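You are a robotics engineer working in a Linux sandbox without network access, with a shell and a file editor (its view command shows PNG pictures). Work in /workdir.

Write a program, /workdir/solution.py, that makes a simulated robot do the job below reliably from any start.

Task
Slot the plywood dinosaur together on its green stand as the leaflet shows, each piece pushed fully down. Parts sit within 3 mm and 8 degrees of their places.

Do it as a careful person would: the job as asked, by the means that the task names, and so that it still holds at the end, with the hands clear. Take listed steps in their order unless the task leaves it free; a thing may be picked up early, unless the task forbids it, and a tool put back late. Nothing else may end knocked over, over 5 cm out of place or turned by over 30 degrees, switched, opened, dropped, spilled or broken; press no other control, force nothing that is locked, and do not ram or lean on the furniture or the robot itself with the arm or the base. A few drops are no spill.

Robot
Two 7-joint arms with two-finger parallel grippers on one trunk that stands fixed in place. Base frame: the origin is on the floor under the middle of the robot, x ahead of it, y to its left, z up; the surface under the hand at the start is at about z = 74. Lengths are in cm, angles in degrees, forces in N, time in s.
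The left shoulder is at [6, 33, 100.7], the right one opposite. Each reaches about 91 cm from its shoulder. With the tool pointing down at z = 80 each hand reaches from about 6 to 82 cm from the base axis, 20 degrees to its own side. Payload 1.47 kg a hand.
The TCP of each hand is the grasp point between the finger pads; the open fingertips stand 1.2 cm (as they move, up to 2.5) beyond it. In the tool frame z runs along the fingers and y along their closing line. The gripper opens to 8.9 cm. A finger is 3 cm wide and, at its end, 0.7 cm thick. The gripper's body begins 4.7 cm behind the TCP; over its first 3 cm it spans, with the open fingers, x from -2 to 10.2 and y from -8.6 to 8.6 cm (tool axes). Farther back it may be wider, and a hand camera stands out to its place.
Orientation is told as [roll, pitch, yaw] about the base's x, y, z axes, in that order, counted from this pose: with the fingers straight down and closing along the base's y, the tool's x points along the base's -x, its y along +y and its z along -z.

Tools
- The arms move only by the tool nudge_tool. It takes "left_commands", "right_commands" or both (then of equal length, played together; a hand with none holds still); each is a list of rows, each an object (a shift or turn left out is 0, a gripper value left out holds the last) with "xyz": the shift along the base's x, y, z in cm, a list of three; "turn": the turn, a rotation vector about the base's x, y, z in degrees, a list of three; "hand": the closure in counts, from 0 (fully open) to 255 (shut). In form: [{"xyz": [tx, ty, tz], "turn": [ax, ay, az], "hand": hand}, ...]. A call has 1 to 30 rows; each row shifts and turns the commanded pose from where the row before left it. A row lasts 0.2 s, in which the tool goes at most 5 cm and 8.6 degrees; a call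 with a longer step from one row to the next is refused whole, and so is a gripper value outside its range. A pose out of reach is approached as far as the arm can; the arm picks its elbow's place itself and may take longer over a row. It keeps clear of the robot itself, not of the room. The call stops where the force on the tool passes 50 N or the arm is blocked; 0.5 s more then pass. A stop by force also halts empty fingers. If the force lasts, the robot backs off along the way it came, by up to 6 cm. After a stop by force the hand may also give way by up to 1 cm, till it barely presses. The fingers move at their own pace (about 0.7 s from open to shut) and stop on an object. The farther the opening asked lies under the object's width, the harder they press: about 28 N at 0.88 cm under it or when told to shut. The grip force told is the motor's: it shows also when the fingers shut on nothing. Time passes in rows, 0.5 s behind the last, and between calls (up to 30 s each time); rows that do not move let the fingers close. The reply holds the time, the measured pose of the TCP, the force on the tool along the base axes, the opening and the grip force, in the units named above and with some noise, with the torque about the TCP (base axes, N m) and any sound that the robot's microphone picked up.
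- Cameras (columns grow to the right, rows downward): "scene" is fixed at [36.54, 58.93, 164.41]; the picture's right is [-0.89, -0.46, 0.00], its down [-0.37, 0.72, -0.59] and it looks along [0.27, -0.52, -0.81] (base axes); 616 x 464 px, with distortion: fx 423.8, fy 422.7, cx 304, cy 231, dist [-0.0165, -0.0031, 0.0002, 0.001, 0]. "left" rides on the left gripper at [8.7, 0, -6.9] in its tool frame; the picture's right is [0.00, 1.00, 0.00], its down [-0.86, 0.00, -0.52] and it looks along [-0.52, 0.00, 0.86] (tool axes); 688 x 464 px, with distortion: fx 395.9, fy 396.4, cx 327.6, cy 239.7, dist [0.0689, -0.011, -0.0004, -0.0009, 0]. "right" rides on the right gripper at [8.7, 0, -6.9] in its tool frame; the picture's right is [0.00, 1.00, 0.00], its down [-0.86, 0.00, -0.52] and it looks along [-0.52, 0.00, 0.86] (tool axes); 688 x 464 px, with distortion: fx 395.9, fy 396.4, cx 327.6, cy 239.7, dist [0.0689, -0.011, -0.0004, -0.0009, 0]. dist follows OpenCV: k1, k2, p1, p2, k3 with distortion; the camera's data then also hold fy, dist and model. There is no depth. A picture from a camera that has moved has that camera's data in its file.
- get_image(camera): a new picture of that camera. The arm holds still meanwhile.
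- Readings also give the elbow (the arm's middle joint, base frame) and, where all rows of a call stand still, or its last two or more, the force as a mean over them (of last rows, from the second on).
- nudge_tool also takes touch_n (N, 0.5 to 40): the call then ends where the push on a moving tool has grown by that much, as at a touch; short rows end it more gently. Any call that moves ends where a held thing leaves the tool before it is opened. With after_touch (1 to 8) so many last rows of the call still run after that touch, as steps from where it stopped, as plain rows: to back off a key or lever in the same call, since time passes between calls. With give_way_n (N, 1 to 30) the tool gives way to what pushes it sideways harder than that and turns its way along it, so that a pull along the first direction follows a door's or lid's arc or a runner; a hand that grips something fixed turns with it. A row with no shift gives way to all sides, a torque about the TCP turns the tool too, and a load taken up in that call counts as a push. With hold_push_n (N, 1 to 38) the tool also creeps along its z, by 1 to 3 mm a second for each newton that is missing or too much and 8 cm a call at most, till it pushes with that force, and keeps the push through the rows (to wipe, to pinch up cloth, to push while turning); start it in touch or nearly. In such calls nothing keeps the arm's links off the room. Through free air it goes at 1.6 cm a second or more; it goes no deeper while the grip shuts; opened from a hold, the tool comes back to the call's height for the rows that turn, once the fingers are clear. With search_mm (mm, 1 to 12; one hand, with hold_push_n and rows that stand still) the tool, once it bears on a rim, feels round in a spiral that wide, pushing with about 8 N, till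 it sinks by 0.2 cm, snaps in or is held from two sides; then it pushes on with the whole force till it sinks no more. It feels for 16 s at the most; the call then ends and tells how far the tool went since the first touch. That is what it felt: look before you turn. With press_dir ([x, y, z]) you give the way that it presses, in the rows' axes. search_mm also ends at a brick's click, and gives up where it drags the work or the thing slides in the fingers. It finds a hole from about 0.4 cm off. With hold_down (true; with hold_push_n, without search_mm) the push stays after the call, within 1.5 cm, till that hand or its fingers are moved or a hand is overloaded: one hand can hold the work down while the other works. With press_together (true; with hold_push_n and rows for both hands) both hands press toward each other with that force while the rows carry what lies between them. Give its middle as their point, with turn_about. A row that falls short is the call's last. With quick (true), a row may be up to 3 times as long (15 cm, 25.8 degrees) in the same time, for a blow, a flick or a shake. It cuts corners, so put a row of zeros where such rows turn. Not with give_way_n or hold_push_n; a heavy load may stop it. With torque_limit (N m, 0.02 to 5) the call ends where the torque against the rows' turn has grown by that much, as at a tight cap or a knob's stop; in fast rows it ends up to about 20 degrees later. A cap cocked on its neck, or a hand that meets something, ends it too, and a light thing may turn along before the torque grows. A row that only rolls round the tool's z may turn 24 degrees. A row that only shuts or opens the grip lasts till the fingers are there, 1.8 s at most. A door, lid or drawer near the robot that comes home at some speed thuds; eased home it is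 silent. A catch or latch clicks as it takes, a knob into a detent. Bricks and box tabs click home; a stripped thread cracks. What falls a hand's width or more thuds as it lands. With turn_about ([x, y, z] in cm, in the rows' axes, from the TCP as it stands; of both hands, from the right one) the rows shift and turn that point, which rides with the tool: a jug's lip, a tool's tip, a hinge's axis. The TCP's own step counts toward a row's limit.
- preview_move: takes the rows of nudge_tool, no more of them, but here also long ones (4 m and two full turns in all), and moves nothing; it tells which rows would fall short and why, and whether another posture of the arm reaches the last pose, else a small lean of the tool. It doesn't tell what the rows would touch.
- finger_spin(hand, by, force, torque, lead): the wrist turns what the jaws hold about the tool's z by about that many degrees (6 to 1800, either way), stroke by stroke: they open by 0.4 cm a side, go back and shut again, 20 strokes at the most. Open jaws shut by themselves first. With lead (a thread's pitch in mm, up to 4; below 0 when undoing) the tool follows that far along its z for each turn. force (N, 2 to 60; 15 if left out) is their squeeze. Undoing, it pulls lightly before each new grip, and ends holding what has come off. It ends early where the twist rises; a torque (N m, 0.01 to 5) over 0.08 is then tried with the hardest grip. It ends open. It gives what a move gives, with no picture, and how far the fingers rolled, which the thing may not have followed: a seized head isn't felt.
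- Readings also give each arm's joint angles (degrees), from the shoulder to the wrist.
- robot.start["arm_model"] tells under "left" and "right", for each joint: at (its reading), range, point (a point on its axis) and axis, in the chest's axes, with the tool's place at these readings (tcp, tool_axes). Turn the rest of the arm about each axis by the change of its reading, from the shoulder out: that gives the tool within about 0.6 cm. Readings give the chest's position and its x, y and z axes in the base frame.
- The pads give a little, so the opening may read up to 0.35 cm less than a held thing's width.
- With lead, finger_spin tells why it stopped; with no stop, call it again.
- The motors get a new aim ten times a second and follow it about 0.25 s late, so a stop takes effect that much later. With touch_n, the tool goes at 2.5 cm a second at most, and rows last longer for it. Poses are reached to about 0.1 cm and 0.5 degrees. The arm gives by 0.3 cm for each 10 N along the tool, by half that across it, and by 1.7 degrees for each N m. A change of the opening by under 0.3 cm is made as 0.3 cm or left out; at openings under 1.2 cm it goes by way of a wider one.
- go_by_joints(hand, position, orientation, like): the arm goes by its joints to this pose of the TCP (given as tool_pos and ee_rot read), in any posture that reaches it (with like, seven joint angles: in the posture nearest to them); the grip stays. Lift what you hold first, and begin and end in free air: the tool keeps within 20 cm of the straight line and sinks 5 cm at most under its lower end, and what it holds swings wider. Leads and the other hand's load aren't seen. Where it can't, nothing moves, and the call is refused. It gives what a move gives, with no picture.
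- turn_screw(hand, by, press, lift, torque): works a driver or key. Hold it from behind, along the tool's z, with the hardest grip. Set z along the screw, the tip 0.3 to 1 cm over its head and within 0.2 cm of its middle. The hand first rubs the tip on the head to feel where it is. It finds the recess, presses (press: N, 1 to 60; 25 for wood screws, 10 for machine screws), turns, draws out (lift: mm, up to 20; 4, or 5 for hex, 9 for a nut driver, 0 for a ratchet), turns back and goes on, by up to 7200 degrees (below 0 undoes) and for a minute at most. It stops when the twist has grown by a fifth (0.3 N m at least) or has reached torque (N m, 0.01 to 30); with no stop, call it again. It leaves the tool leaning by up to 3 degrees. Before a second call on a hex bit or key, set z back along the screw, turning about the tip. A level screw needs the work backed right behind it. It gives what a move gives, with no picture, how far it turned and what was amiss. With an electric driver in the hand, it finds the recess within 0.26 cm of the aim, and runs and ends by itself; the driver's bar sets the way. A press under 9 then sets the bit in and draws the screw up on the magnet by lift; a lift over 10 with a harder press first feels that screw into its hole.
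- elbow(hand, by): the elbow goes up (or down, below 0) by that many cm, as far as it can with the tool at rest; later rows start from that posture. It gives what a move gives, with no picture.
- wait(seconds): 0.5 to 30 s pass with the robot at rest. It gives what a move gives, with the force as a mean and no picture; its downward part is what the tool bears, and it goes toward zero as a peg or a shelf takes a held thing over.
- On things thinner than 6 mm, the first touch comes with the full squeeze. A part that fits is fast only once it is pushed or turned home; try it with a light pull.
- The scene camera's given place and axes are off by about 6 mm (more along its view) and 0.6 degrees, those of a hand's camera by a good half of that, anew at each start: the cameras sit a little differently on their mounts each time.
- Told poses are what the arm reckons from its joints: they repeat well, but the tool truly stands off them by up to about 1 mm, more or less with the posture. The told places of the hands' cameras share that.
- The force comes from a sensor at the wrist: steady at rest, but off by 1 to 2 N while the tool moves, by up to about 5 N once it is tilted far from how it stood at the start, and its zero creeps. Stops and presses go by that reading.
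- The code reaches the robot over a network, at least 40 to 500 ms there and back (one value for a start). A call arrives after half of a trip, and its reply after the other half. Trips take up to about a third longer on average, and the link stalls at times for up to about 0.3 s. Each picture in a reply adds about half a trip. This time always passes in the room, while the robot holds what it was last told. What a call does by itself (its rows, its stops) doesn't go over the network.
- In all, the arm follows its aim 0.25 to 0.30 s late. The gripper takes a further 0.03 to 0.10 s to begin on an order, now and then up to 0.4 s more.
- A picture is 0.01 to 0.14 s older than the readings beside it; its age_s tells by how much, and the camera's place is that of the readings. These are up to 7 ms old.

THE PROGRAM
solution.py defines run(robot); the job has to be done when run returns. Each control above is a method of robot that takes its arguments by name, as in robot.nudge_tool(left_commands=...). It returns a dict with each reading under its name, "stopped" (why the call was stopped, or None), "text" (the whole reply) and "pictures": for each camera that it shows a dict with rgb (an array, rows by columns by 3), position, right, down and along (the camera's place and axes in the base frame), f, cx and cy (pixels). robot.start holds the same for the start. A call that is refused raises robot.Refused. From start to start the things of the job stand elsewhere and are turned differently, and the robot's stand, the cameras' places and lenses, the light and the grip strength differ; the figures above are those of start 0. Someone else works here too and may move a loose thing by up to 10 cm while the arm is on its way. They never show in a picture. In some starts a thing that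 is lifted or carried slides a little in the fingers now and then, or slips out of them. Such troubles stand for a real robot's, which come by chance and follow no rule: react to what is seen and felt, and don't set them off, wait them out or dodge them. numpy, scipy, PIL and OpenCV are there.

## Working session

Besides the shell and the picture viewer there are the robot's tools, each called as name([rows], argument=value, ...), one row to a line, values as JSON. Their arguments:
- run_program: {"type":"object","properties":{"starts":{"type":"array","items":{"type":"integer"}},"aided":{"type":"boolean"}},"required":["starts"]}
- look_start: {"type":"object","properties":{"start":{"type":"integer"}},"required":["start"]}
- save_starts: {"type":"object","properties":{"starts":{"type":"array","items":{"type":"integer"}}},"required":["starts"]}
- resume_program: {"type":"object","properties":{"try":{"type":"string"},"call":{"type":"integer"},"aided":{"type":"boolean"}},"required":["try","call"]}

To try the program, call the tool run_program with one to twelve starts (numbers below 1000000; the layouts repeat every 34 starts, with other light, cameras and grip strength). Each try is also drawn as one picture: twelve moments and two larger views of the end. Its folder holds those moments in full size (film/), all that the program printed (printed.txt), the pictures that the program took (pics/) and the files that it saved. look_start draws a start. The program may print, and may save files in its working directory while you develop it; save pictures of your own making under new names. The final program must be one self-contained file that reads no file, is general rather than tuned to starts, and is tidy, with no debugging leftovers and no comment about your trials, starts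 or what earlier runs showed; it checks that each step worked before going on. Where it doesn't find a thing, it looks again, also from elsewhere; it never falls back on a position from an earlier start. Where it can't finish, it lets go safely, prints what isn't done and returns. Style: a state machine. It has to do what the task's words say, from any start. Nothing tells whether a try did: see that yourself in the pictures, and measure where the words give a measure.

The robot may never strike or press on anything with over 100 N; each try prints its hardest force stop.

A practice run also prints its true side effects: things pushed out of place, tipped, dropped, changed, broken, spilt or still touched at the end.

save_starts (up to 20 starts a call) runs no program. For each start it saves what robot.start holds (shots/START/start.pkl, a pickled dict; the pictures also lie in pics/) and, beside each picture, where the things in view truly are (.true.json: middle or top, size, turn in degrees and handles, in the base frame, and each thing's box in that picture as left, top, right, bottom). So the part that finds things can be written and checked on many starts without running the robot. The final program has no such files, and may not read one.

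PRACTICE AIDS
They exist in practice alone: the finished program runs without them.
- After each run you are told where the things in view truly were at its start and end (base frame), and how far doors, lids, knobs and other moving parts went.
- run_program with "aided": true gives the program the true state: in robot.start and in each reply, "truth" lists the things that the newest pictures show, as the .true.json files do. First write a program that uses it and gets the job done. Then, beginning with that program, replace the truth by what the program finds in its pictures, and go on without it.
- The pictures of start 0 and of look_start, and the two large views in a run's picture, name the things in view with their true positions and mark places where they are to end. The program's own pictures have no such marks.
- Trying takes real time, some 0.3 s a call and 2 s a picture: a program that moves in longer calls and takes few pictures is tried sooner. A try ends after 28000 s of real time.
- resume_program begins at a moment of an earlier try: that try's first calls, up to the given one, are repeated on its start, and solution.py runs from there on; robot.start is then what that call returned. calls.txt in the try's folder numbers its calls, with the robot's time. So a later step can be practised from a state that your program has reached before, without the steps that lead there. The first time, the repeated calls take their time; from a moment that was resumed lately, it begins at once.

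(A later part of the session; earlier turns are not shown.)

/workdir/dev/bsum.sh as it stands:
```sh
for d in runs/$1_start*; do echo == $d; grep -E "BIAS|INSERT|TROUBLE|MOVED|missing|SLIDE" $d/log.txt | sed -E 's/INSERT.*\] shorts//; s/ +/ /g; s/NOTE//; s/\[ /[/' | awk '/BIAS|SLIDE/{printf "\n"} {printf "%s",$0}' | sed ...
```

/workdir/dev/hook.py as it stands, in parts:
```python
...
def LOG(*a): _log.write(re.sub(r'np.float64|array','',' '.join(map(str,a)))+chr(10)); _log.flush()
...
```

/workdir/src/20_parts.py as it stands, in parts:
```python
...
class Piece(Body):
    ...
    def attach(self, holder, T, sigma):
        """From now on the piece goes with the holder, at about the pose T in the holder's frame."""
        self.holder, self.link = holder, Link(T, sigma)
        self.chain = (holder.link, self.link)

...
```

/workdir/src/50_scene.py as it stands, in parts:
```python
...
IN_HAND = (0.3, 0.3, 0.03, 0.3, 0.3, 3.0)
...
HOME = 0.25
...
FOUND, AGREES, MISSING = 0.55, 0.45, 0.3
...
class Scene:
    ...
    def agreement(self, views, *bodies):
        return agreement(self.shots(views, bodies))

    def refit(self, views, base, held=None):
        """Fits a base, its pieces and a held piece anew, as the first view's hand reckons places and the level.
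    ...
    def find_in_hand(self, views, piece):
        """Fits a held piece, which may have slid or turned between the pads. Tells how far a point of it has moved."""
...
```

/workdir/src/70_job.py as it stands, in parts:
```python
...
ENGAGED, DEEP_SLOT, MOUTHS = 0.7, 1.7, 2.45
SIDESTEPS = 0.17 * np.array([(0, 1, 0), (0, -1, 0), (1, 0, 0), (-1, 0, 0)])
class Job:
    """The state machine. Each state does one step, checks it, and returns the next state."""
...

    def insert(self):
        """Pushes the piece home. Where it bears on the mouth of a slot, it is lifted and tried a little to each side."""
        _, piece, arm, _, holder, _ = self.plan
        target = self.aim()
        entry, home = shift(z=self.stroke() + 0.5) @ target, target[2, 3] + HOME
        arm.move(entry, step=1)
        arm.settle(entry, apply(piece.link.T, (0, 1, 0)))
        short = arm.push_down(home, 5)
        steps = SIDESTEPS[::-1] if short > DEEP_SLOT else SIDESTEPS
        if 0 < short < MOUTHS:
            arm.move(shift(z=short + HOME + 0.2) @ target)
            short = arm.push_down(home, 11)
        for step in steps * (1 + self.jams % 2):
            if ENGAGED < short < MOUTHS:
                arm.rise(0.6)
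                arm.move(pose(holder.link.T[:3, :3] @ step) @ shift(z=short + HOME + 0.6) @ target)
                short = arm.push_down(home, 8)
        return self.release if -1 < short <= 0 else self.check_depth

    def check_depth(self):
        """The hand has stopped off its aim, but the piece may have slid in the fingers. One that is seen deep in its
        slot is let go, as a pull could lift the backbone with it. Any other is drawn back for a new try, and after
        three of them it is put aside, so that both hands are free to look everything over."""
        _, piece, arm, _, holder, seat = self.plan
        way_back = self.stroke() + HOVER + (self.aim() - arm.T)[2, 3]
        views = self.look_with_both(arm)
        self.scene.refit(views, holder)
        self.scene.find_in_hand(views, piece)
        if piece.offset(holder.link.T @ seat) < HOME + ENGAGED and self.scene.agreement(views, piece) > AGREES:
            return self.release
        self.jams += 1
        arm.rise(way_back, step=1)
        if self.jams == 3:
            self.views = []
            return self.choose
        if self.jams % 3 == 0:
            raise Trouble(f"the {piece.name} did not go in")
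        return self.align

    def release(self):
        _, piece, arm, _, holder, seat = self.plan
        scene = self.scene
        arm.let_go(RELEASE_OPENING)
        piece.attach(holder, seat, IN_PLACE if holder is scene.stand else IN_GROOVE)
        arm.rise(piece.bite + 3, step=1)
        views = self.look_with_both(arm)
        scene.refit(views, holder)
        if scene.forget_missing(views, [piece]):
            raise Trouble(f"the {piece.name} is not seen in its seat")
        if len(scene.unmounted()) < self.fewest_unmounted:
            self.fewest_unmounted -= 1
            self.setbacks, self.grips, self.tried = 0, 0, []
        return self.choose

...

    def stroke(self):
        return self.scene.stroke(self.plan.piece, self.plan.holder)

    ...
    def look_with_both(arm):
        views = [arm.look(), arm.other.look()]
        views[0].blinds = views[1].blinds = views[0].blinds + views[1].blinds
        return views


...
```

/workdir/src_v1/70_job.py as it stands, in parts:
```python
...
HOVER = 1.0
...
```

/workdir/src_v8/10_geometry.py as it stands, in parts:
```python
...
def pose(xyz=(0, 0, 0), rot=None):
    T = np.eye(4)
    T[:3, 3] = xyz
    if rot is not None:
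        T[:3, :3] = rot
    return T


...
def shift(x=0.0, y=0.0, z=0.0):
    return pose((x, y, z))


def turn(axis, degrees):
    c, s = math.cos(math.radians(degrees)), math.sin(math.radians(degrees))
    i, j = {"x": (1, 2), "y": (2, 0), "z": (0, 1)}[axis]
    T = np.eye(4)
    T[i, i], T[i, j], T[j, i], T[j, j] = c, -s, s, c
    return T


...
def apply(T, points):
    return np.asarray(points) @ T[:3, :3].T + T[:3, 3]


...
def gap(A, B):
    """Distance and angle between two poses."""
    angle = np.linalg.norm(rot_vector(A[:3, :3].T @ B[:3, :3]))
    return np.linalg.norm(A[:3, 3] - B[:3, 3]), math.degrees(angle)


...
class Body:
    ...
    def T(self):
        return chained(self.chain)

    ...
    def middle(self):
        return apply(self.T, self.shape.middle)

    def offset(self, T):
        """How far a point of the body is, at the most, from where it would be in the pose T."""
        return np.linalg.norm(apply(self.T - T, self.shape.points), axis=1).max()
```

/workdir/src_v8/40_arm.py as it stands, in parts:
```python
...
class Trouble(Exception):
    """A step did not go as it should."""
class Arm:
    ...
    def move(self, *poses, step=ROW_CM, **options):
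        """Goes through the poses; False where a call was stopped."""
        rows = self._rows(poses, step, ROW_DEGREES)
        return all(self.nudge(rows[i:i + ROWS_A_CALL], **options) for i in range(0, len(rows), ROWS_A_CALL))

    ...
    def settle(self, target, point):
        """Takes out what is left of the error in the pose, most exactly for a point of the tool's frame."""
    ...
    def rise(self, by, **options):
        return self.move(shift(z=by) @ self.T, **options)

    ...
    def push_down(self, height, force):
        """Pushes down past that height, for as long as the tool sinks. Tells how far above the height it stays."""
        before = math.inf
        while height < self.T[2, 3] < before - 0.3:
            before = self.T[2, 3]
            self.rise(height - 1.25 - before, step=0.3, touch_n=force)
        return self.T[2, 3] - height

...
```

run_program(starts=[517,474], aided=true)

```text
start 517: the program ran to its end; ended at 1588 s after 965 calls; force stops 0; side effects: none; picture: runs/049_start517/film.png
truly, at the start (base frame, cm): dinosaur stand middle [70.1, 24.6, 75.3], turned -105.0 degrees; dinosaur backbone middle [50.2, 22.2, 78.8], turned -89.0 degrees; front legs piece middle [67.2, 52.8, 82.1], turned -89.0 degrees; hind legs piece middle [72.6, -7.7, 82.2], turned -78.0 degrees; dinosaur rib middle [67.3, 45.9, 79.6], turned -89.0 degrees; dinosaur rib middle [67.1, 56.3, 80.3], turned -89.0 degrees; dinosaur rib middle [74.1, -14.5, 80.7], turned -78.0 degrees; dinosaur rib middle [71.1, -0.9, 80.5], turned -78.0 degrees; dinosaur rib middle [67.2, 49.4, 80.0], turned -89.0 degrees; dinosaur rib middle [74.9, -18.0, 79.1], turned -78.0 degrees; dinosaur rib middle [71.9, -4.3, 78.1], turned -78.0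 degrees; neck frill middle [73.4, -11.1, 79.0], turned -78.0 degrees; grooved batten middle [50.2, 22.1, 75.1], turned -89.0 degrees; slotted parts block middle [73.0, -9.4, 75.1], turned -78.0 degrees
truly, at the end (base frame, cm): dinosaur stand middle [70.1, 24.6, 75.3], turned -105.0 degrees; dinosaur backbone middle [70.1, 24.8, 87.2], turned -105.0 degrees; front legs piece middle [71.8, 31.0, 82.1], turned -105.0 degrees; hind legs piece middle [68.1, 17.5, 82.2], turned -105.0 degrees; dinosaur rib middle [72.5, 33.7, 86.9], turned -105.0 degrees; dinosaur rib middle [71.1, 28.3, 87.7], turned -105.0 degrees; dinosaur rib middle [70.4, 25.6, 87.8], turned 75.0 degrees; dinosaur rib middle [69.6, 22.9, 87.8], turned -105.0 degrees; dinosaur rib middle [68.9, 20.2, 88.1], turned -105.0 degrees; dinosaur rib middle [67.4, 14.8, 87.1], turned 75.0 degrees; dinosaur rib middle [66.7, 12.1, 86.1], turned -105.0 degrees; dinosaur rib middle [65.9, 9.4, 85.2], turned -105.0 degrees; neck frill middle [73.3, 36.4, 88.6], turned 75.0 degrees; horns piece middle [74.0, 39.1, 88.0], turned -105.0 degrees; slotted parts block middle [67.1, 54.5, 75.1], turned -89.0 degrees
Setback: the piece slipped out of the left hand.
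Setback: test upset.
All pieces are mounted.

start 474: the program ran to its end; ended at 1704 s after 907 calls; force stops 0; side effects: none; picture: runs/049_start474/film.png
truly, at the start (base frame, cm): dinosaur stand middle [70.7, 19.6, 75.3], turned -104.0 degrees; dinosaur backbone middle [47.7, 17.1, 78.8], turned -100.0 degrees; front legs piece middle [69.7, 50.6, 82.1], turned -111.0 degrees; hind legs piece middle [72.5, -11.8, 82.2], turned -76.0 degrees; dinosaur rib middle [67.2, 44.1, 79.6], turned -111.0 degrees; dinosaur rib middle [70.9, 53.9, 80.3], turned -111.0 degrees; dinosaur rib middle [74.3, -18.6, 80.7], turned -76.0 degrees; dinosaur rib middle [70.8, -5.0, 80.5], turned -76.0 degrees; dinosaur rib middle [68.4, 47.4, 80.0], turned -111.0 degrees; dinosaur rib middle [75.1, -22.0, 79.1], turned -76.0 degrees; dinosaur rib middle [73.4, 60.5, 78.6], turned -111.0 degrees; dinosaur rib middle [71.7, -8.4, 78.1], turned -76.0 degrees; neck frill middle [73.4, -15.2, 79.0], turned -76.0 degrees; horns piece middle [72.1, 57.2, 78.8], turned -111.0 degrees; grooved batten middle [47.7, 17.0, 75.1], turned -100.0 degrees; slotted parts block middle [73.0, -13.5, 75.1], turned -76.0 degrees
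truly, at the end (base frame, cm): dinosaur stand middle [70.8, 19.6, 75.3], turned -104.0 degrees; dinosaur backbone middle [81.3, 16.9, 77.6], turned -103.0 degrees; front legs piece middle [72.4, 26.0, 82.1], turned -104.0 degrees; hind legs piece middle [69.0, 12.5, 82.2], turned -104.0 degrees; dinosaur rib middle [83.9, 25.8, 78.8], turned -104.0 degrees; dinosaur rib middle [84.0, 19.9, 79.5], turned -104.0 degrees; dinosaur rib middle [74.3, -18.6, 80.7], turned -76.0 degrees; dinosaur rib middle [70.8, -5.0, 80.5], turned -76.0 degrees; dinosaur rib middle [67.2, 44.1, 80.0], turned -111.0 degrees; dinosaur rib middle [73.4, 60.5, 78.6], turned -111.0 degrees; dinosaur rib middle [71.7, -8.4, 78.1], turned -76.0 degrees; neck frill middle [73.4, -15.2, 79.0], turned -76.0 degrees; horns piece middle [72.1, 57.2, 78.8], turned -111.0 degrees; slotted parts block middle [70.3, 52.3, 75.1], turned -111.0 degrees
Setback: no hand can get at the backbone.
Setback: no hand can get at the backbone.
Setback: no hand can get at the backbone.
Setback: no hand can get at the backbone.
Setback: no hand can get at the backbone.
Setback: no hand can get at the backbone.
Setback: no hand can get at the backbone.
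Setback: no hand can get at the backbone.
Setback: no hand can get at the backbone.
Not mounted: backbone, orange rib, red rib, teal rib, green rib, yellow rib, pink rib, purple rib, blue rib, horns, frill.
```

```bash
cd /workdir; for d in runs/049_start*; do echo == $d; grep -E "INSERT|TROUBLE|MOVED|missing|\] survey|PLAN.*(block|batten)" $d/log.txt | sed -E 's/\[[^]]*\] shorts//; s/ +/ /g; s/NOTE//; s/INSERT //; s/cost.*//' | cut -c1-90 | tr '\n' ';'; echo; done
```

```text
== runs/049_start474
[4 8s] survey; front legs [0.05] ; hind legs [0.07] ; backbone [0.02] ; orange rib [1.36 0.03] ; red rib [-0.01] ; teal rib [1.72 1.67 1.51 1.39 1.33 1.24 1.03 1.01 1.01 1. 1.02 1.01] ; teal rib [1.82 1.82 1.84 1.83 1.83 1.83 1.83 1.82 1.81 1.83 1.82] ; teal rib [1.79 1.79 1.8 1.8 1.79 1.82 1.82 1.83 1.83 1.82 1.82] ; PLAN teal rib left block ; teal rib [0.08] ;[327 469s] survey; seen [0.58 0.67 0.13 0.27 0.16 0.96 0.9 0.95 0.87 0.94 0.88 0.97 0.91]  missing backbone ;[431 733s] survey; seen [0.82 0.83 0.01 0.02 0.96 0.95 0.95 0.92 0.92 0.83 0.98 0.89]  missing orange rib re; TROUBLE no hand can get at the backbone;[529 943s] survey; TROUBLE no hand can get at the backbone;[576 1040s] survey; TROUBLE no hand can get at the backbone;[623 1136s] survey; TROUBLE no hand can get at the backbone;[670 1226s] survey; TROUBLE no hand can get at the backbone;[717 1323s] survey; TROUBLE no hand can get at the backbone;[764 1417s] survey; TROUBLE no hand can get at the backbone;[811 1510s] survey; TROUBLE no hand can get at the backbone;[859 1607s] survey; TROUBLE no hand can get at the backbone;
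== runs/049_start517
[4 9s] survey; front legs [ 1.44 1.45 -0.01] ; hind legs [-0.04] ; backbone [-0.01] ; orange rib [ 1.31 1.37 -0.05] ; red rib [1.58 1.55 1.62 1.51 1.51 1.65 1.61 1.59 1.57 1.55 1.52] ; red rib [ 1.58 1.55 1.56 -0.12] ; teal rib [2.34 2.34 2.33 2.37 2.37 2.36 2.36 2.35 2.34 2.4 2.4 ] ; teal rib [2.35 2.36 2.36 2.37 2.37 2.32 2.31 2.36 2.36 2.43 2.43] ; teal rib [2.32 2.32 2.32 2.33 2.33 2.31 2.31 2.37 2.36 2.36 2.35] ; PLAN teal rib left block ; teal rib [0.09] ;[345 535s] survey; teal rib [-0.04] ; TROUBLE the piece slipped out of the left hand;[442 698s] survey; green rib [ 1.24 -0.11] ; PLAN yellow rib right batten ; yellow rib [0.11] ; yellow rib [-0.09] ; pink rib [-0.44] ; TROUBLE test upset;[656 1065s] survey; PLAN purple rib left block ; purple rib [0.04] ;[722 1174s] survey; purple rib [-0.15] ; PLAN blue rib right batten ; blue rib [0.16] ; blue rib [-0.08] ; horns [-0.21] ; PLAN frill right batten ; frill [0.12] ; frill [-0.03] ;
```

```bash
cd /workdir; md5sum solution.py keep/solution_v8.py; diff -r src src_v8 | grep -c '^[<>]'; awk '/PLAN teal rib left stand/{f=1} f&&/push|depth|INSERT|TILTED|refit \[|^\[/{print} /\] survey/{if(f)exit}' runs/049_start474/log.txt | sed -E 's/ +/ /g' | cut -c1-170 | head -44
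```

```text
4e0abb92cd896dd3d03906acc0e5e7ef  solution.py
dc132c8d942792b279f1cf0ce96af048  keep/solution_v8.py
48
[192 303s] pick
 refit ['198_left'] block 0.92 [ 0.04 0. -0.06 0.01 -0. 0.06]
[204 324s] carry
 refit ['208_left'] stand 0.88 [ 0.04 0.06 -0.05 0. -0.03 -0.02]
[208 328s] align
 refit ['212_left', '213_right'] stand 0.92 [-0.03 -0.01 -0.02 -0.01 -0.03 -0.01] ('cam', ([-0. , -0.02, 0.02, -0. , 0.02, -0.01]))
 refit ['212_left', '213_right'] stand 0.94 [ 0. 0. -0.03 -0.01 -0.06 -0. ] ('cam', ([ 0. , -0.01, 0.03, -0.01, 0.01, -0.01]))
[213 334s] insert
 push entry [ 0.6 4.72 -0.03 0.03 0.16 -0.06] F [ 0.07 -0.3 -0.53] M [-0.07 -0.01 -0. ]
 push 5 [ 0.57 1.72 -0.04 0.03 0.16 -0.16] F [-0.2 0.6 -0.36] M [-0.04 -0.01 0. ]
 push 5 [ 0.56 1.67 -0.01 0.03 0.16 -0.16] F [ 0.53 0.2 -0.75] M [-0.11 -0.02 -0.07]
 push 11 [0.82 1.52 0.05 0.04 0.06 0.54] F [ 0.05 -0.6 -0.63] M [-0.08 -0.02 0.02]
 push 11 [0.78 1.4 0.06 0.04 0.06 0.64] F [ 0.29 -0.2 -0.49] M [-0.05 -0.01 -0.06]
 push back [0.6 1.93 0.05 0.03 0.06 0.04] F [ 0.1 -0.7 -0.44] M [-0.05 -0.01 0. ]
 !!! TILTED 223 {'name': 'dinosaur rib', 'centre': [70.1, 15.1, 89.5], 'size': [0.6, 9.4, 10.4], 'yaw': -104.0, 'tilt': 11, 'foot_top_z': [83.5, 95.5]}
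 push 8 [0.92 1.33 0.01 0.03 0.06 0.04] F [-0.27 0. -0.65] M [-0.08 -0. 0.01]
 push 8 [ 0.9 1.24 -0. 0.03 0.06 0.04] F [-0.05 -0.3 -0.61] M [-0.06 -0.01 -0.06]
 !!! TILTED 225 {'name': 'dinosaur rib', 'centre': [70.0, 15.2, 90.1], 'size': [0.6, 9.4, 10.4], 'yaw': -104.0, 'tilt': 12, 'foot_top_z': [84.0, 96.2]}
 push back [ 0.84 1.91 -0.1 0.04 0.16 0.14] F [ 0.17 -0.6 -0.56] M [-0.07 -0.01 0.01]
 !!! TILTED 226 {'name': 'dinosaur rib', 'centre': [69.6, 15.1, 90.1], 'size': [0.6, 9.4, 10.4], 'yaw': -104.0, 'tilt': 12, 'foot_top_z': [84.0, 96.2]}
 !!! TILTED 227 {'name': 'dinosaur rib', 'centre': [69.7, 15.2, 89.2], 'size': [0.6, 9.4, 10.4], 'yaw': -104.0, 'tilt': 12, 'foot_top_z': [83.2, 95.3]}
 push 8 [0.59 1.03 0.01 0.04 0.06 0.34] F [ 1.65 1.1 -0.83] M [-0.1 -0.03 0.08]
 push 8 [0.63 1.02 0.04 0.04 0.06 0.44] F [ 2.18 0.4 -0.34] M [-0.08 -0.05 0.09]
 !!! TILTED 229 {'name': 'dinosaur rib', 'centre': [69.6, 15.2, 89.6], 'size': [0.6, 9.4, 10.4], 'yaw': -104.0, 'tilt': 12, 'foot_top_z': [83.6, 95.7]}
 push back [0.48 1.42 0.04 0.04 0.06 0.24] F [ 1.04 -2.7 -1.19] M [-0.01 -0.02 0.04]
 !!! TILTED 230 {'name': 'dinosaur rib', 'centre': [69.7, 15.0, 89.9], 'size': [0.6, 9.4, 10.4], 'yaw': -105.0, 'tilt': 12, 'foot_top_z': [83.8, 96.0]}
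 !!! TILTED 231 {'name': 'dinosaur rib', 'centre': [69.7, 14.9, 89.2], 'size': [0.6, 9.4, 10.4], 'yaw': -104.0, 'tilt': 12, 'foot_top_z': [83.1, 95.3]}
 push 8 [ 0.64 1.01 0.26 -0.25 -0.32 -0.16] F [-0.25 0.3 -0.97] M [-0.09 0. -0.03]
 push 8 [ 0.62 1. 0.23 -0.25 -0.32 -0.16] F [ 0.22 0.5 -0.78] M [-0.07 0.01 -0.03]
 !!! TILTED 233 {'name': 'dinosaur rib', 'centre': [69.7, 15.0, 89.7], 'size': [0.6, 9.4, 10.4], 'yaw': -105.0, 'tilt': 12, 'foot_top_z': [83.6, 95.8]}
 push back [ 0.59 1.52 0.23 -0.35 -0.35 -0.16] F [ 0.34 -2. -0.71] M [-0.11 -0. 0.03]
 !!! TILTED 234 {'name': 'dinosaur rib', 'centre': [69.7, 15.3, 89.9], 'size': [0.6, 9.4, 10.4], 'yaw': -104.0, 'tilt': 12, 'foot_top_z': [83.9, 96.0]}
 !!! TILTED 235 {'name': 'dinosaur rib', 'centre': [69.8, 15.3, 89.2], 'size': [0.6, 9.4, 10.4], 'yaw': -104.0, 'tilt': 12, 'foot_top_z': [83.2, 95.3]}
 push 8 [ 0.61 1.02 -0.15 0.32 0.05 -0.06] F [ 0.07 0.3 -0.53] M [-0.08 -0.03 0.06]
 push 8 [ 0.61 1.01 -0.17 0.42 0.17 -0.06] F [ 0.24 0.8 -0.27] M [-0.03 -0.02 -0.01]
 INSERT teal rib [ 0.61 1.01 -0.17 0.42 0.17 -0.06] shorts [1.72 1.67 1.51 1.39 1.33 1.24 1.03 1.01 1.01 1. 1.02 1.01] NOTE
[236 366s] check_depth
 refit ['237_left', '238_right'] stand 0.92 [-0.01 -0.04 -0.02 0.03 -0.07 0.05] ('cam', ([ 0.01, -0.02, 0.04, -0.01, -0.01, 0.01]))
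 NOTE depth teal rib [ 2.28 12.24] agree 0.88 err 0.08
 !!! TILTED 239 {'name': 'dinosaur rib', 'centre': [69.7, 15.3, 95.4], 'size': [0.6, 9.4, 10.4], 'yaw': -104.0, 'tilt': 12, 'foot_top_z': [89.4, 101.5]}
[239 368s] align
 !!! TILTED 240 {'name': 'dinosaur backbone', 'centre': [71.6, 19.6, 93.3], 'size': [41.5, 0.6, 8.1], 'yaw': -105.0, 'tilt': 11, 'foot_top_z': [88.8, 97.9]}
 !!! TILTED 240 {'name': 'dinosaur rib', 'centre': [74.0, 28.5, 92.8], 'size': [0.6, 8.0, 9.6], 'yaw': -105.0, 'tilt': 11, 'foot_top_z': [87.3, 98.3]}
 !!! TILTED 240 {'name': 'dinosaur rib', 'centre': [72.4, 23.2, 93.7], 'size': [0.6, 10.0, 10.9], 'yaw': -105.0, 'tilt': 11, 'foot_top_z': [87.3, 100.0]}
```

```bash
cd /workdir; python3 - <<'E'
J='src/70_job.py'
s=open(J).read()
a=s.index('    def insert(self):'); b=s.index('    def release(self):')
s=s[:a]+'''    def insert(self):
        """Pushes the piece home. Where it bears on the mouth of a slot, it is lifted and tried a little to each side."""
        _, piece, arm, _, holder, _ = self.plan
        target = self.aim()
        entry, home = shift(z=min(self.stroke(), self.off_seat()[2]) + 0.5) @ target, target[2, 3] + HOME
        arm.move(entry, step=1)
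        arm.settle(entry, apply(piece.link.T, (0, 1, 0)))
        short = arm.push_down(home, 5)
        steps = SIDESTEPS[::-1] if short > DEEP_SLOT else SIDESTEPS
        if 0 < short < MOUTHS:
            arm.move(shift(z=short + HOME + 0.2) @ target)
            short = arm.push_down(home, 11)
        for step in steps * (self.jams % 3):
            if step.any() and ENGAGED < short < MOUTHS:
                arm.rise(0.6)
                arm.move(pose(holder.link.T[:3, :3] @ step) @ shift(z=short + HOME + 0.6) @ target)
                short = arm.push_down(home, 8)
        return self.release if -1 < short <= 0 else self.check_depth

    def check_depth(self):
        """The hand has stopped off its aim, and the piece may have slid or turned in the fingers. A wedged piece would
        lift the backbone with it, so one that is seen deep in its slot is let go, and one on its slot is straightened."""
        _, piece, arm, _, holder, seat = self.plan
        views = self.look_with_both(arm)
        self.scene.refit(views, holder)
        self.scene.find_in_hand(views, piece)
        self.jams += 1
        if min(self.scene.refit(views, holder, held=piece), self.scene.agreement(views, piece)) > AGREES:
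            if piece.offset(holder.link.T @ seat) < HOME + ENGAGED:
                return self.release
            *aside, above = self.off_seat()
            if math.hypot(*aside) < 1.5 and 0 < above < self.stroke() and gap(arm.T, self.aim())[1] < 25:
                if self.jams % 3 == 1:
                    return self.insert
                arm.move(shift(z=above + 0.3) @ self.aim(), touch_n=8)
        return self.draw_back

    def draw_back(self):
        """Lifts the piece for a new try. After three tries it is put aside, and both hands look everything over."""
        self.plan.arm.rise(max(0.5, self.stroke() + HOVER - self.off_seat()[2]), step=1)
        if self.jams % 3:
            return self.align
        if self.jams > 3:
            raise Trouble(f"the {self.plan.piece.name} did not go in")
        self.views = []
        return self.choose

'''+s[b:]
a='''    def stroke(self):
'''
assert s.count(a)==1
s=s.replace(a,'''    def off_seat(self):
        """From the seat to the held piece, as a shift of its middle."""
        _, piece, _, _, holder, seat = self.plan
        return piece.middle - apply(holder.link.T @ seat, piece.shape.middle)

'''+a)
open(J,'w').write(s)
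E
cat > dev/slide3.py <<'E'
import random
RND=random.Random(); DONE=set(); BIAS={}
_ins2=Job.insert
def insert(j):
    p=j.plan.piece
    if p not in DONE and j.plan.holder is j.scene.stand:
        DONE.add(p); u=RND.random(); sg=lambda:RND.choice((-1,1))
        if u<.6:
            a=sg()*RND.uniform(2,8)*(.4 if p.name=='backbone' else 1); dx=RND.uniform(-.3,.3); dz=RND.uniform(-.5,.1)
            down=p.holder.T[:3,:3].T@(0,0,-dz)
            p.attach(p.holder,pose(down)@shift(dx,0,2)@turn('y',a)@shift(z=-2)@p.link.T,IN_HAND); LOG('    SLIDE',p.name,round(a,1),round(dx,2),round(dz,2))
        else:
            e=sg()*RND.uniform(.14,.26); b=(0,0,e) if u<.8 else (e,0,0)
            BIAS[p]=(j.plan.holder.link.T@j.plan.seat)[:3,:3]@b; LOG('    BIAS',p.name,np.array(b))
    return _ins2(j)
insert.__name__='insert'
Job.insert=insert
_aim=Job.aim
def aim(j): return pose(BIAS.get(j.plan.piece,(0,0,0)) if j.plan.holder is j.scene.stand else (0,0,0))@_aim(j)
Job.aim=aim
E
./build.sh dev/hook.py dev/slide3.py
```

```text
smoke ok
```

run_program(starts=[474,517,446,462], aided=true)

```text
start 474: the program ran to its end; ended at 1095 s after 724 calls; force stops 0; side effects: none; picture: runs/050_start474/film.png
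truly, at the start (base frame, cm): dinosaur stand middle [70.7, 19.6, 75.3], turned -104.0 degrees; dinosaur backbone middle [47.7, 17.1, 78.8], turned -100.0 degrees; front legs piece middle [69.7, 50.6, 82.1], turned -111.0 degrees; hind legs piece middle [72.5, -11.8, 82.2], turned -76.0 degrees; dinosaur rib middle [67.2, 44.1, 79.6], turned -111.0 degrees; dinosaur rib middle [70.9, 53.9, 80.3], turned -111.0 degrees; dinosaur rib middle [74.3, -18.6, 80.7], turned -76.0 degrees; dinosaur rib middle [70.8, -5.0, 80.5], turned -76.0 degrees; dinosaur rib middle [68.4, 47.4, 80.0], turned -111.0 degrees; dinosaur rib middle [75.1, -22.0, 79.1], turned -76.0 degrees; dinosaur rib middle [73.4, 60.5, 78.6], turned -111.0 degrees; dinosaur rib middle [71.7, -8.4, 78.1], turned -76.0 degrees; neck frill middle [73.4, -15.2, 79.0], turned -76.0 degrees; horns piece middle [72.1, 57.2, 78.8], turned -111.0 degrees; grooved batten middle [47.7, 17.0, 75.1], turned -100.0 degrees; slotted parts block middle [73.0, -13.5, 75.1], turned -76.0 degrees
truly, at the end (base frame, cm): dinosaur stand middle [70.8, 19.6, 75.3], turned -104.0 degrees; dinosaur backbone middle [70.8, 19.8, 87.2], turned -104.0 degrees; front legs piece middle [72.4, 26.0, 82.1], turned -104.0 degrees; hind legs piece middle [68.9, 12.5, 82.2], turned -104.0 degrees; dinosaur rib middle [73.1, 28.8, 86.9], turned -104.0 degrees; dinosaur rib middle [71.7, 23.3, 87.7], turned -104.0 degrees; dinosaur rib middle [71.0, 20.6, 87.8], turned 76.0 degrees; dinosaur rib middle [70.3, 17.9, 87.8], turned -104.0 degrees; dinosaur rib middle [69.6, 15.2, 88.1], turned -104.0 degrees; dinosaur rib middle [68.3, 9.8, 87.1], turned 76.0 degrees; dinosaur rib middle [67.6, 7.0, 86.1], turned -104.0 degrees; dinosaur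 rib middle [66.9, 4.3, 85.2], turned -104.0 degrees; neck frill middle [73.8, 31.5, 88.6], turned -104.0 degrees; horns piece middle [74.5, 34.2, 88.0], turned -104.0 degrees; slotted parts block middle [70.3, 52.3, 75.1], turned -111.0 degrees
Setback: the piece slipped out of the right hand.
All pieces are mounted.

start 517: the program ran to its end; ended at 2156 s after 1246 calls; force stops 0; side effects: dino backbone on the floor; dino rib purple on the floor; dino rib orange on the floor; dino rib teal on the floor; dino rib red on the floor; dino rib green on the floor; picture: runs/050_start517/film.png
truly, at the start (base frame, cm): dinosaur stand middle [70.1, 24.6, 75.3], turned -105.0 degrees; dinosaur backbone middle [50.2, 22.2, 78.8], turned -89.0 degrees; front legs piece middle [67.2, 52.8, 82.1], turned -89.0 degrees; hind legs piece middle [72.6, -7.7, 82.2], turned -78.0 degrees; dinosaur rib middle [67.3, 45.9, 79.6], turned -89.0 degrees; dinosaur rib middle [67.1, 56.3, 80.3], turned -89.0 degrees; dinosaur rib middle [74.1, -14.5, 80.7], turned -78.0 degrees; dinosaur rib middle [71.1, -0.9, 80.5], turned -78.0 degrees; dinosaur rib middle [67.2, 49.4, 80.0], turned -89.0 degrees; dinosaur rib middle [74.9, -18.0, 79.1], turned -78.0 degrees; dinosaur rib middle [71.9, -4.3, 78.1], turned -78.0 degrees; neck frill middle [73.4, -11.1, 79.0], turned -78.0 degrees; grooved batten middle [50.2, 22.1, 75.1], turned -89.0 degrees; slotted parts block middle [73.0, -9.4, 75.1], turned -78.0 degrees
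truly, at the end (base frame, cm): dinosaur stand middle [70.0, 25.0, 75.3], turned -105.0 degrees; dinosaur backbone middle [0.6, 33.5, 5.4], turned -20.0 degrees; front legs piece middle [69.8, 24.0, 76.9], turned 72.0 degrees; hind legs piece middle [65.8, 9.8, 77.0], turned 75.0 degrees; dinosaur rib middle [3.0, 78.5, 0.3], turned 34.0 degrees; dinosaur rib middle [-2.2, 36.2, 4.3], turned -18.0 degrees; dinosaur rib middle [0.1, 34.4, 5.0], turned 161.0 degrees; dinosaur rib middle [3.8, 35.7, 4.2], turned -16.0 degrees; dinosaur rib middle [6.3, 35.6, 3.4], turned -26.0 degrees; dinosaur rib middle [11.3, 31.4, 3.0], turned -20.0 degrees; dinosaur rib middle [16.9, 30.9, 0.3], turned -154.0 degrees; dinosaur rib middle [-22.0, 55.9, 0.3], turned 168.0 degrees; neck frill middle [73.4, -11.1, 79.0], turned -78.0 degrees; horns piece middle [67.2, 45.7, 78.8], turned -89.0 degrees; slotted parts block middle [67.1, 54.5, 75.1], turned -89.0 degrees
Setback: the piece slipped out of the right hand.
Setback: the stand is no longer where it was.
Setback: the stand is no longer where it was.
Setback: the stand is no longer where it was.
Setback: the stand is no longer where it was.
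Setback: the stand is no longer where it was.
Setback: the stand is no longer where it was.
Setback: the stand is no longer where it was.
Setback: the backbone was not found.
Setback: the backbone was not found.
Not mounted: front legs, hind legs, backbone, orange rib, red rib, teal rib, green rib, yellow rib, pink rib, purple rib, blue rib, horns, frill.

start 446: the program ran to its end; ended at 1008 s after 573 calls; force stops 0; side effects: none; picture: runs/050_start446/film.png
truly, at the start (base frame, cm): dinosaur stand middle [65.2, 31.4, 75.3], turned -87.0 degrees; dinosaur backbone middle [47.9, 38.9, 78.8], turned -95.0 degrees; front legs piece middle [62.6, 60.2, 82.1], turned -89.0 degrees; hind legs piece middle [65.5, 2.3, 82.2], turned -79.0 degrees; dinosaur rib middle [62.8, 53.2, 79.6], turned -89.0 degrees; dinosaur rib middle [62.5, 63.7, 80.3], turned -89.0 degrees; dinosaur rib middle [66.8, -4.5, 80.7], turned -79.0 degrees; dinosaur rib middle [64.2, 9.2, 80.5], turned -79.0 degrees; dinosaur rib middle [62.7, 56.7, 80.0], turned -89.0 degrees; dinosaur rib middle [67.5, -8.0, 79.1], turned -79.0 degrees; dinosaur rib middle [62.3, 70.7, 78.6], turned -89.0 degrees; dinosaur rib middle [64.9, 5.8, 78.1], turned -79.0 degrees; neck frill middle [66.2, -1.1, 79.0], turned -79.0 degrees; horns piece middle [62.4, 67.2, 78.8], turned -89.0 degrees; grooved batten middle [47.8, 38.8, 75.1], turned -95.0 degrees; slotted parts block middle [65.9, 0.6, 75.1], turned -79.0 degrees
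truly, at the end (base frame, cm): dinosaur stand middle [65.2, 31.4, 75.3], turned -87.0 degrees; dinosaur backbone middle [65.2, 31.6, 87.2], turned -87.0 degrees; front legs piece middle [64.8, 38.0, 82.1], turned -87.0 degrees; hind legs piece middle [65.6, 24.0, 82.2], turned -87.0 degrees; dinosaur rib middle [64.7, 40.8, 86.9], turned -87.0 degrees; dinosaur rib middle [65.0, 35.2, 87.7], turned -87.0 degrees; dinosaur rib middle [65.1, 32.4, 87.8], turned -87.0 degrees; dinosaur rib middle [65.3, 29.6, 87.8], turned -87.0 degrees; dinosaur rib middle [65.4, 26.8, 88.1], turned -87.0 degrees; dinosaur rib middle [65.7, 21.2, 87.1], turned -87.0 degrees; dinosaur rib middle [65.9, 18.5, 86.1], turned -87.0 degrees; dinosaur rib middle [66.1, 15.7, 85.2], turned -87.0 degrees; neck frill middle [64.5, 43.6, 88.6], turned -87.0 degrees; horns piece middle [64.4, 46.4, 88.0], turned -87.0 degrees; slotted parts block middle [62.5, 62.0, 75.1], turned -89.0 degrees; grooved batten middle [47.8, 38.8, 75.1], turned -95.0 degrees
All pieces are mounted.

start 462: the program ran to its end; ended at 988 s after 529 calls; force stops 0; side effects: none; picture: runs/050_start462/film.png
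truly, at the start (base frame, cm): dinosaur stand middle [63.3, 24.6, 75.3], turned -85.0 degrees; dinosaur backbone middle [40.5, 31.1, 78.8], turned -85.0 degrees; front legs piece middle [62.6, 56.2, 82.1], turned -64.0 degrees; hind legs piece middle [62.3, -4.7, 82.2], turned -68.0 degrees; dinosaur rib middle [65.7, 49.9, 79.6], turned -64.0 degrees; dinosaur rib middle [61.0, 59.4, 80.3], turned -64.0 degrees; dinosaur rib middle [64.9, -11.2, 80.7], turned -68.0 degrees; dinosaur rib middle [59.8, 1.8, 80.5], turned -68.0 degrees; dinosaur rib middle [64.1, 53.1, 80.0], turned -64.0 degrees; dinosaur rib middle [66.2, -14.5, 79.1], turned -68.0 degrees; dinosaur rib middle [58.0, 65.6, 78.6], turned -64.0 degrees; dinosaur rib middle [61.0, -1.5, 78.1], turned -68.0 degrees; neck frill middle [63.6, -8.0, 79.0], turned -68.0 degrees; horns piece middle [59.4, 62.5, 78.8], turned -64.0 degrees; grooved batten middle [40.5, 31.0, 75.1], turned -85.0 degrees; slotted parts block middle [63.0, -6.4, 75.1], turned -68.0 degrees
truly, at the end (base frame, cm): dinosaur stand middle [63.3, 24.6, 75.3], turned -85.0 degrees; dinosaur backbone middle [63.3, 24.8, 87.2], turned -85.0 degrees; front legs piece middle [62.8, 31.2, 82.1], turned -85.0 degrees; hind legs piece middle [63.9, 17.3, 82.2], turned -85.0 degrees; dinosaur rib middle [62.6, 34.0, 86.9], turned -85.0 degrees; dinosaur rib middle [63.0, 28.4, 87.7], turned -85.0 degrees; dinosaur rib middle [63.2, 25.7, 87.8], turned -85.0 degrees; dinosaur rib middle [63.5, 22.9, 87.8], turned -85.0 degrees; dinosaur rib middle [63.7, 20.1, 88.1], turned -85.0 degrees; dinosaur rib middle [64.2, 14.5, 87.1], turned -85.0 degrees; dinosaur rib middle [64.4, 11.7, 86.1], turned -85.0 degrees; dinosaur rib middle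 [64.6, 8.9, 85.2], turned -85.0 degrees; neck frill middle [62.3, 36.8, 88.6], turned -85.0 degrees; horns piece middle [62.1, 39.6, 88.0], turned -85.0 degrees; slotted parts block middle [61.8, 57.8, 75.1], turned -64.0 degrees; grooved batten middle [40.5, 31.0, 75.1], turned -85.0 degrees
All pieces are mounted.
```

```bash
cd /workdir; bash dev/bsum.sh 050
```

```text
== runs/050_start446

front legs [0. 0. -0.21] [0.03] 
 SLIDE hind legs 5.4 0.18 -0.41 [-0.91]  [0.14]  [0.01]  [0.05] 
 SLIDE backbone 2.7 0.22 0.07 [2.33 2.02 1.56 0.01] 
 SLIDE orange 3.7 0.14 -0.27 [1.92 1.92 1.9 ]  [0.05] 
red [0. 0. 0.24] [2.36 2.34 2.38]  [-0.01] 
 SLIDE teal -4.3 -0.26 -0.43 [2.2 2.19 2.08 1.95]  [1.48 1.46 1.47 1.37 1.14 1.7 1.04 1.03 1.02 1. ]  [0.04] 
 SLIDE green -7.4 0.07 -0.28 [2.03 2.03 1.93 1.84]  [0.05] 
 SLIDE yellow -5.3 0.19 0.03 [1.64 1.63 1.54 0.03] 
pink [-0.16 0. 0. ] [-0.36] 
purple [0.23 0. 0. ] [1.66 1.59 1.58]  [1.56 0.08] 
blue [0. 0. 0.14] [0.06] 
 SLIDE horns -3.2 -0.09 -0.05 [1.65 1.61 1.54]  [-0.37] 
 SLIDE frill 7.5 0.05 -0.16 [2.25 2.15 2.19]  [-0.04] 

== runs/050_start462

 SLIDE front legs -6.9 -0.26 -0.44 [2.42 2.17 2.07]  [0.06] 
hind legs [0. 0. 0.14] [0.03]  [0.15] 
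backbone [0. 0. -0.18] [0.04] 
 SLIDE orange 5.5 -0.16 -0.07 [1.68 1.67 1.65]  [0.01] 
 SLIDE red -8.0 0.27 -0.28 [2.11 2.05 2.08]  [-0.12] 
 SLIDE teal -2.6 0.03 -0.49 [2.12 2.11 2.08]  [-0.] 
 SLIDE green -6.2 0.02 -0.02 [1.65 1.64 1.62]  [-0.02] 
yellow [-0.26 0. 0. ] [-0.03] 
pink [-0.14 0. 0. ] [-0.26] 
purple [0. 0. -0.21] [1.43 1.2 -0.31] 
 SLIDE blue -6.5 0.26 -0.47 [2.37 2.36 2.36]  [-0.06] 
 SLIDE horns -3.1 -0.06 -0.05 [1.64 1.55 1.51]  [-0.32] 
frill [0. 0. 0.17] [0.03] 

== runs/050_start474

 SLIDE front legs 3.9 -0.05 -0.26 [2.23 2.24]  [1.54 1.56 0.07] 
 SLIDE hind legs 6.7 -0.1 0.08 [2.1 2.09]  [0.08] 
 SLIDE backbone -1.1 0.28 -0.2 [2.31 2.31 0.28 0.27] 
orange [0. 0. -0.21] [0.04] 
 SLIDE red 2.7 -0.18 -0.33 [0.59 0.25] 
 SLIDE teal -5.9 0.13 -0.15 [1.93 1.92 1.86]  [0.08] 
green [0. 0. -0.23] [2.38 2.39 2.38]  [2.41 2.41 2.4 2.43 2.43 0. ]  [0.07] 
 SLIDE yellow 4.4 0.03 -0.37 [1.95 1.95 1.93]  [-0.05] 
 SLIDE pink -6.1 0.22 0.09 [2.57 2.53 2.47]  [-0.33] 
 SLIDE purple 5.4 0.19 0.04 [1.71 1.65 1.64]  [0.01]  [0.05] 
 SLIDE blue -3.3 0.17 -0.11 [1.75 1.63 0.19] 
horns [0.16 0. 0. ] [1.61 1.58 1.49]  [-0.19]  TROUBLE the piece slipped out of the right hand
 SLIDE frill -2.5 -0.12 -0.45 [2.47 2.41 2.34]  [0.01] 

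== runs/050_start517

 SLIDE front legs 2.8 -0.02 -0.45 [2.26 2.34]  [-0.02] 
hind legs [0.19 0. 0. ] [0.03] 
backbone [-0.24 0. 0. ] [2.01 2. 1.66 1.65]  !!! MOVED 148 dinosaur stand [70.1, 24.6, 75.3] -105.0 -> [70.0, 24.9, 75.3] -105.0 [1.46 0.13] 
 SLIDE orange -4.8 -0.19 -0.03 [1.64 1.61 1.5 ]  [-0.07] 
red [0. 0. -0.14] [-0.05] 
teal [0.25 0. 0. ] [1.48 1.47 1.39 1.36]  [1.45 1.43 1.45 1.46 1.4 0.94 0.91]  [1.51 1.51 1.42 1.49 1.47 1.52 1.52 0.55 0.38] 
green [0. 0. -0.25] [2.25 2.25 2.28]  [2.22 2.22 2.24 -0.08]  [0.12] 
 SLIDE yellow -3.2 0.17 -0.01 [1.32 0.01] 
pink [0.22 0. 0. ] [-0.48] 
 SLIDE purple 3.2 -0.13 -0.07 [-0.06]  TROUBLE the piece slipped out of the right hand [0.12] 
 SLIDE blue -4.1 0.26 0.08 [0.31 0.26 -0.12] 
 SLIDE horns -6.2 0.2 -0.06 [1.73 1.74 1.54 1.46]  [1.3 1.25 1.17 1.22 1.19 1.25 1.21 1.29 1.22 1.15 1.09]  TROUBLE the stand is no longer where it was TROUBLE the stand is no longer where it was TROUBLE the stand is no longer where it was TROUBLE the stand is
```

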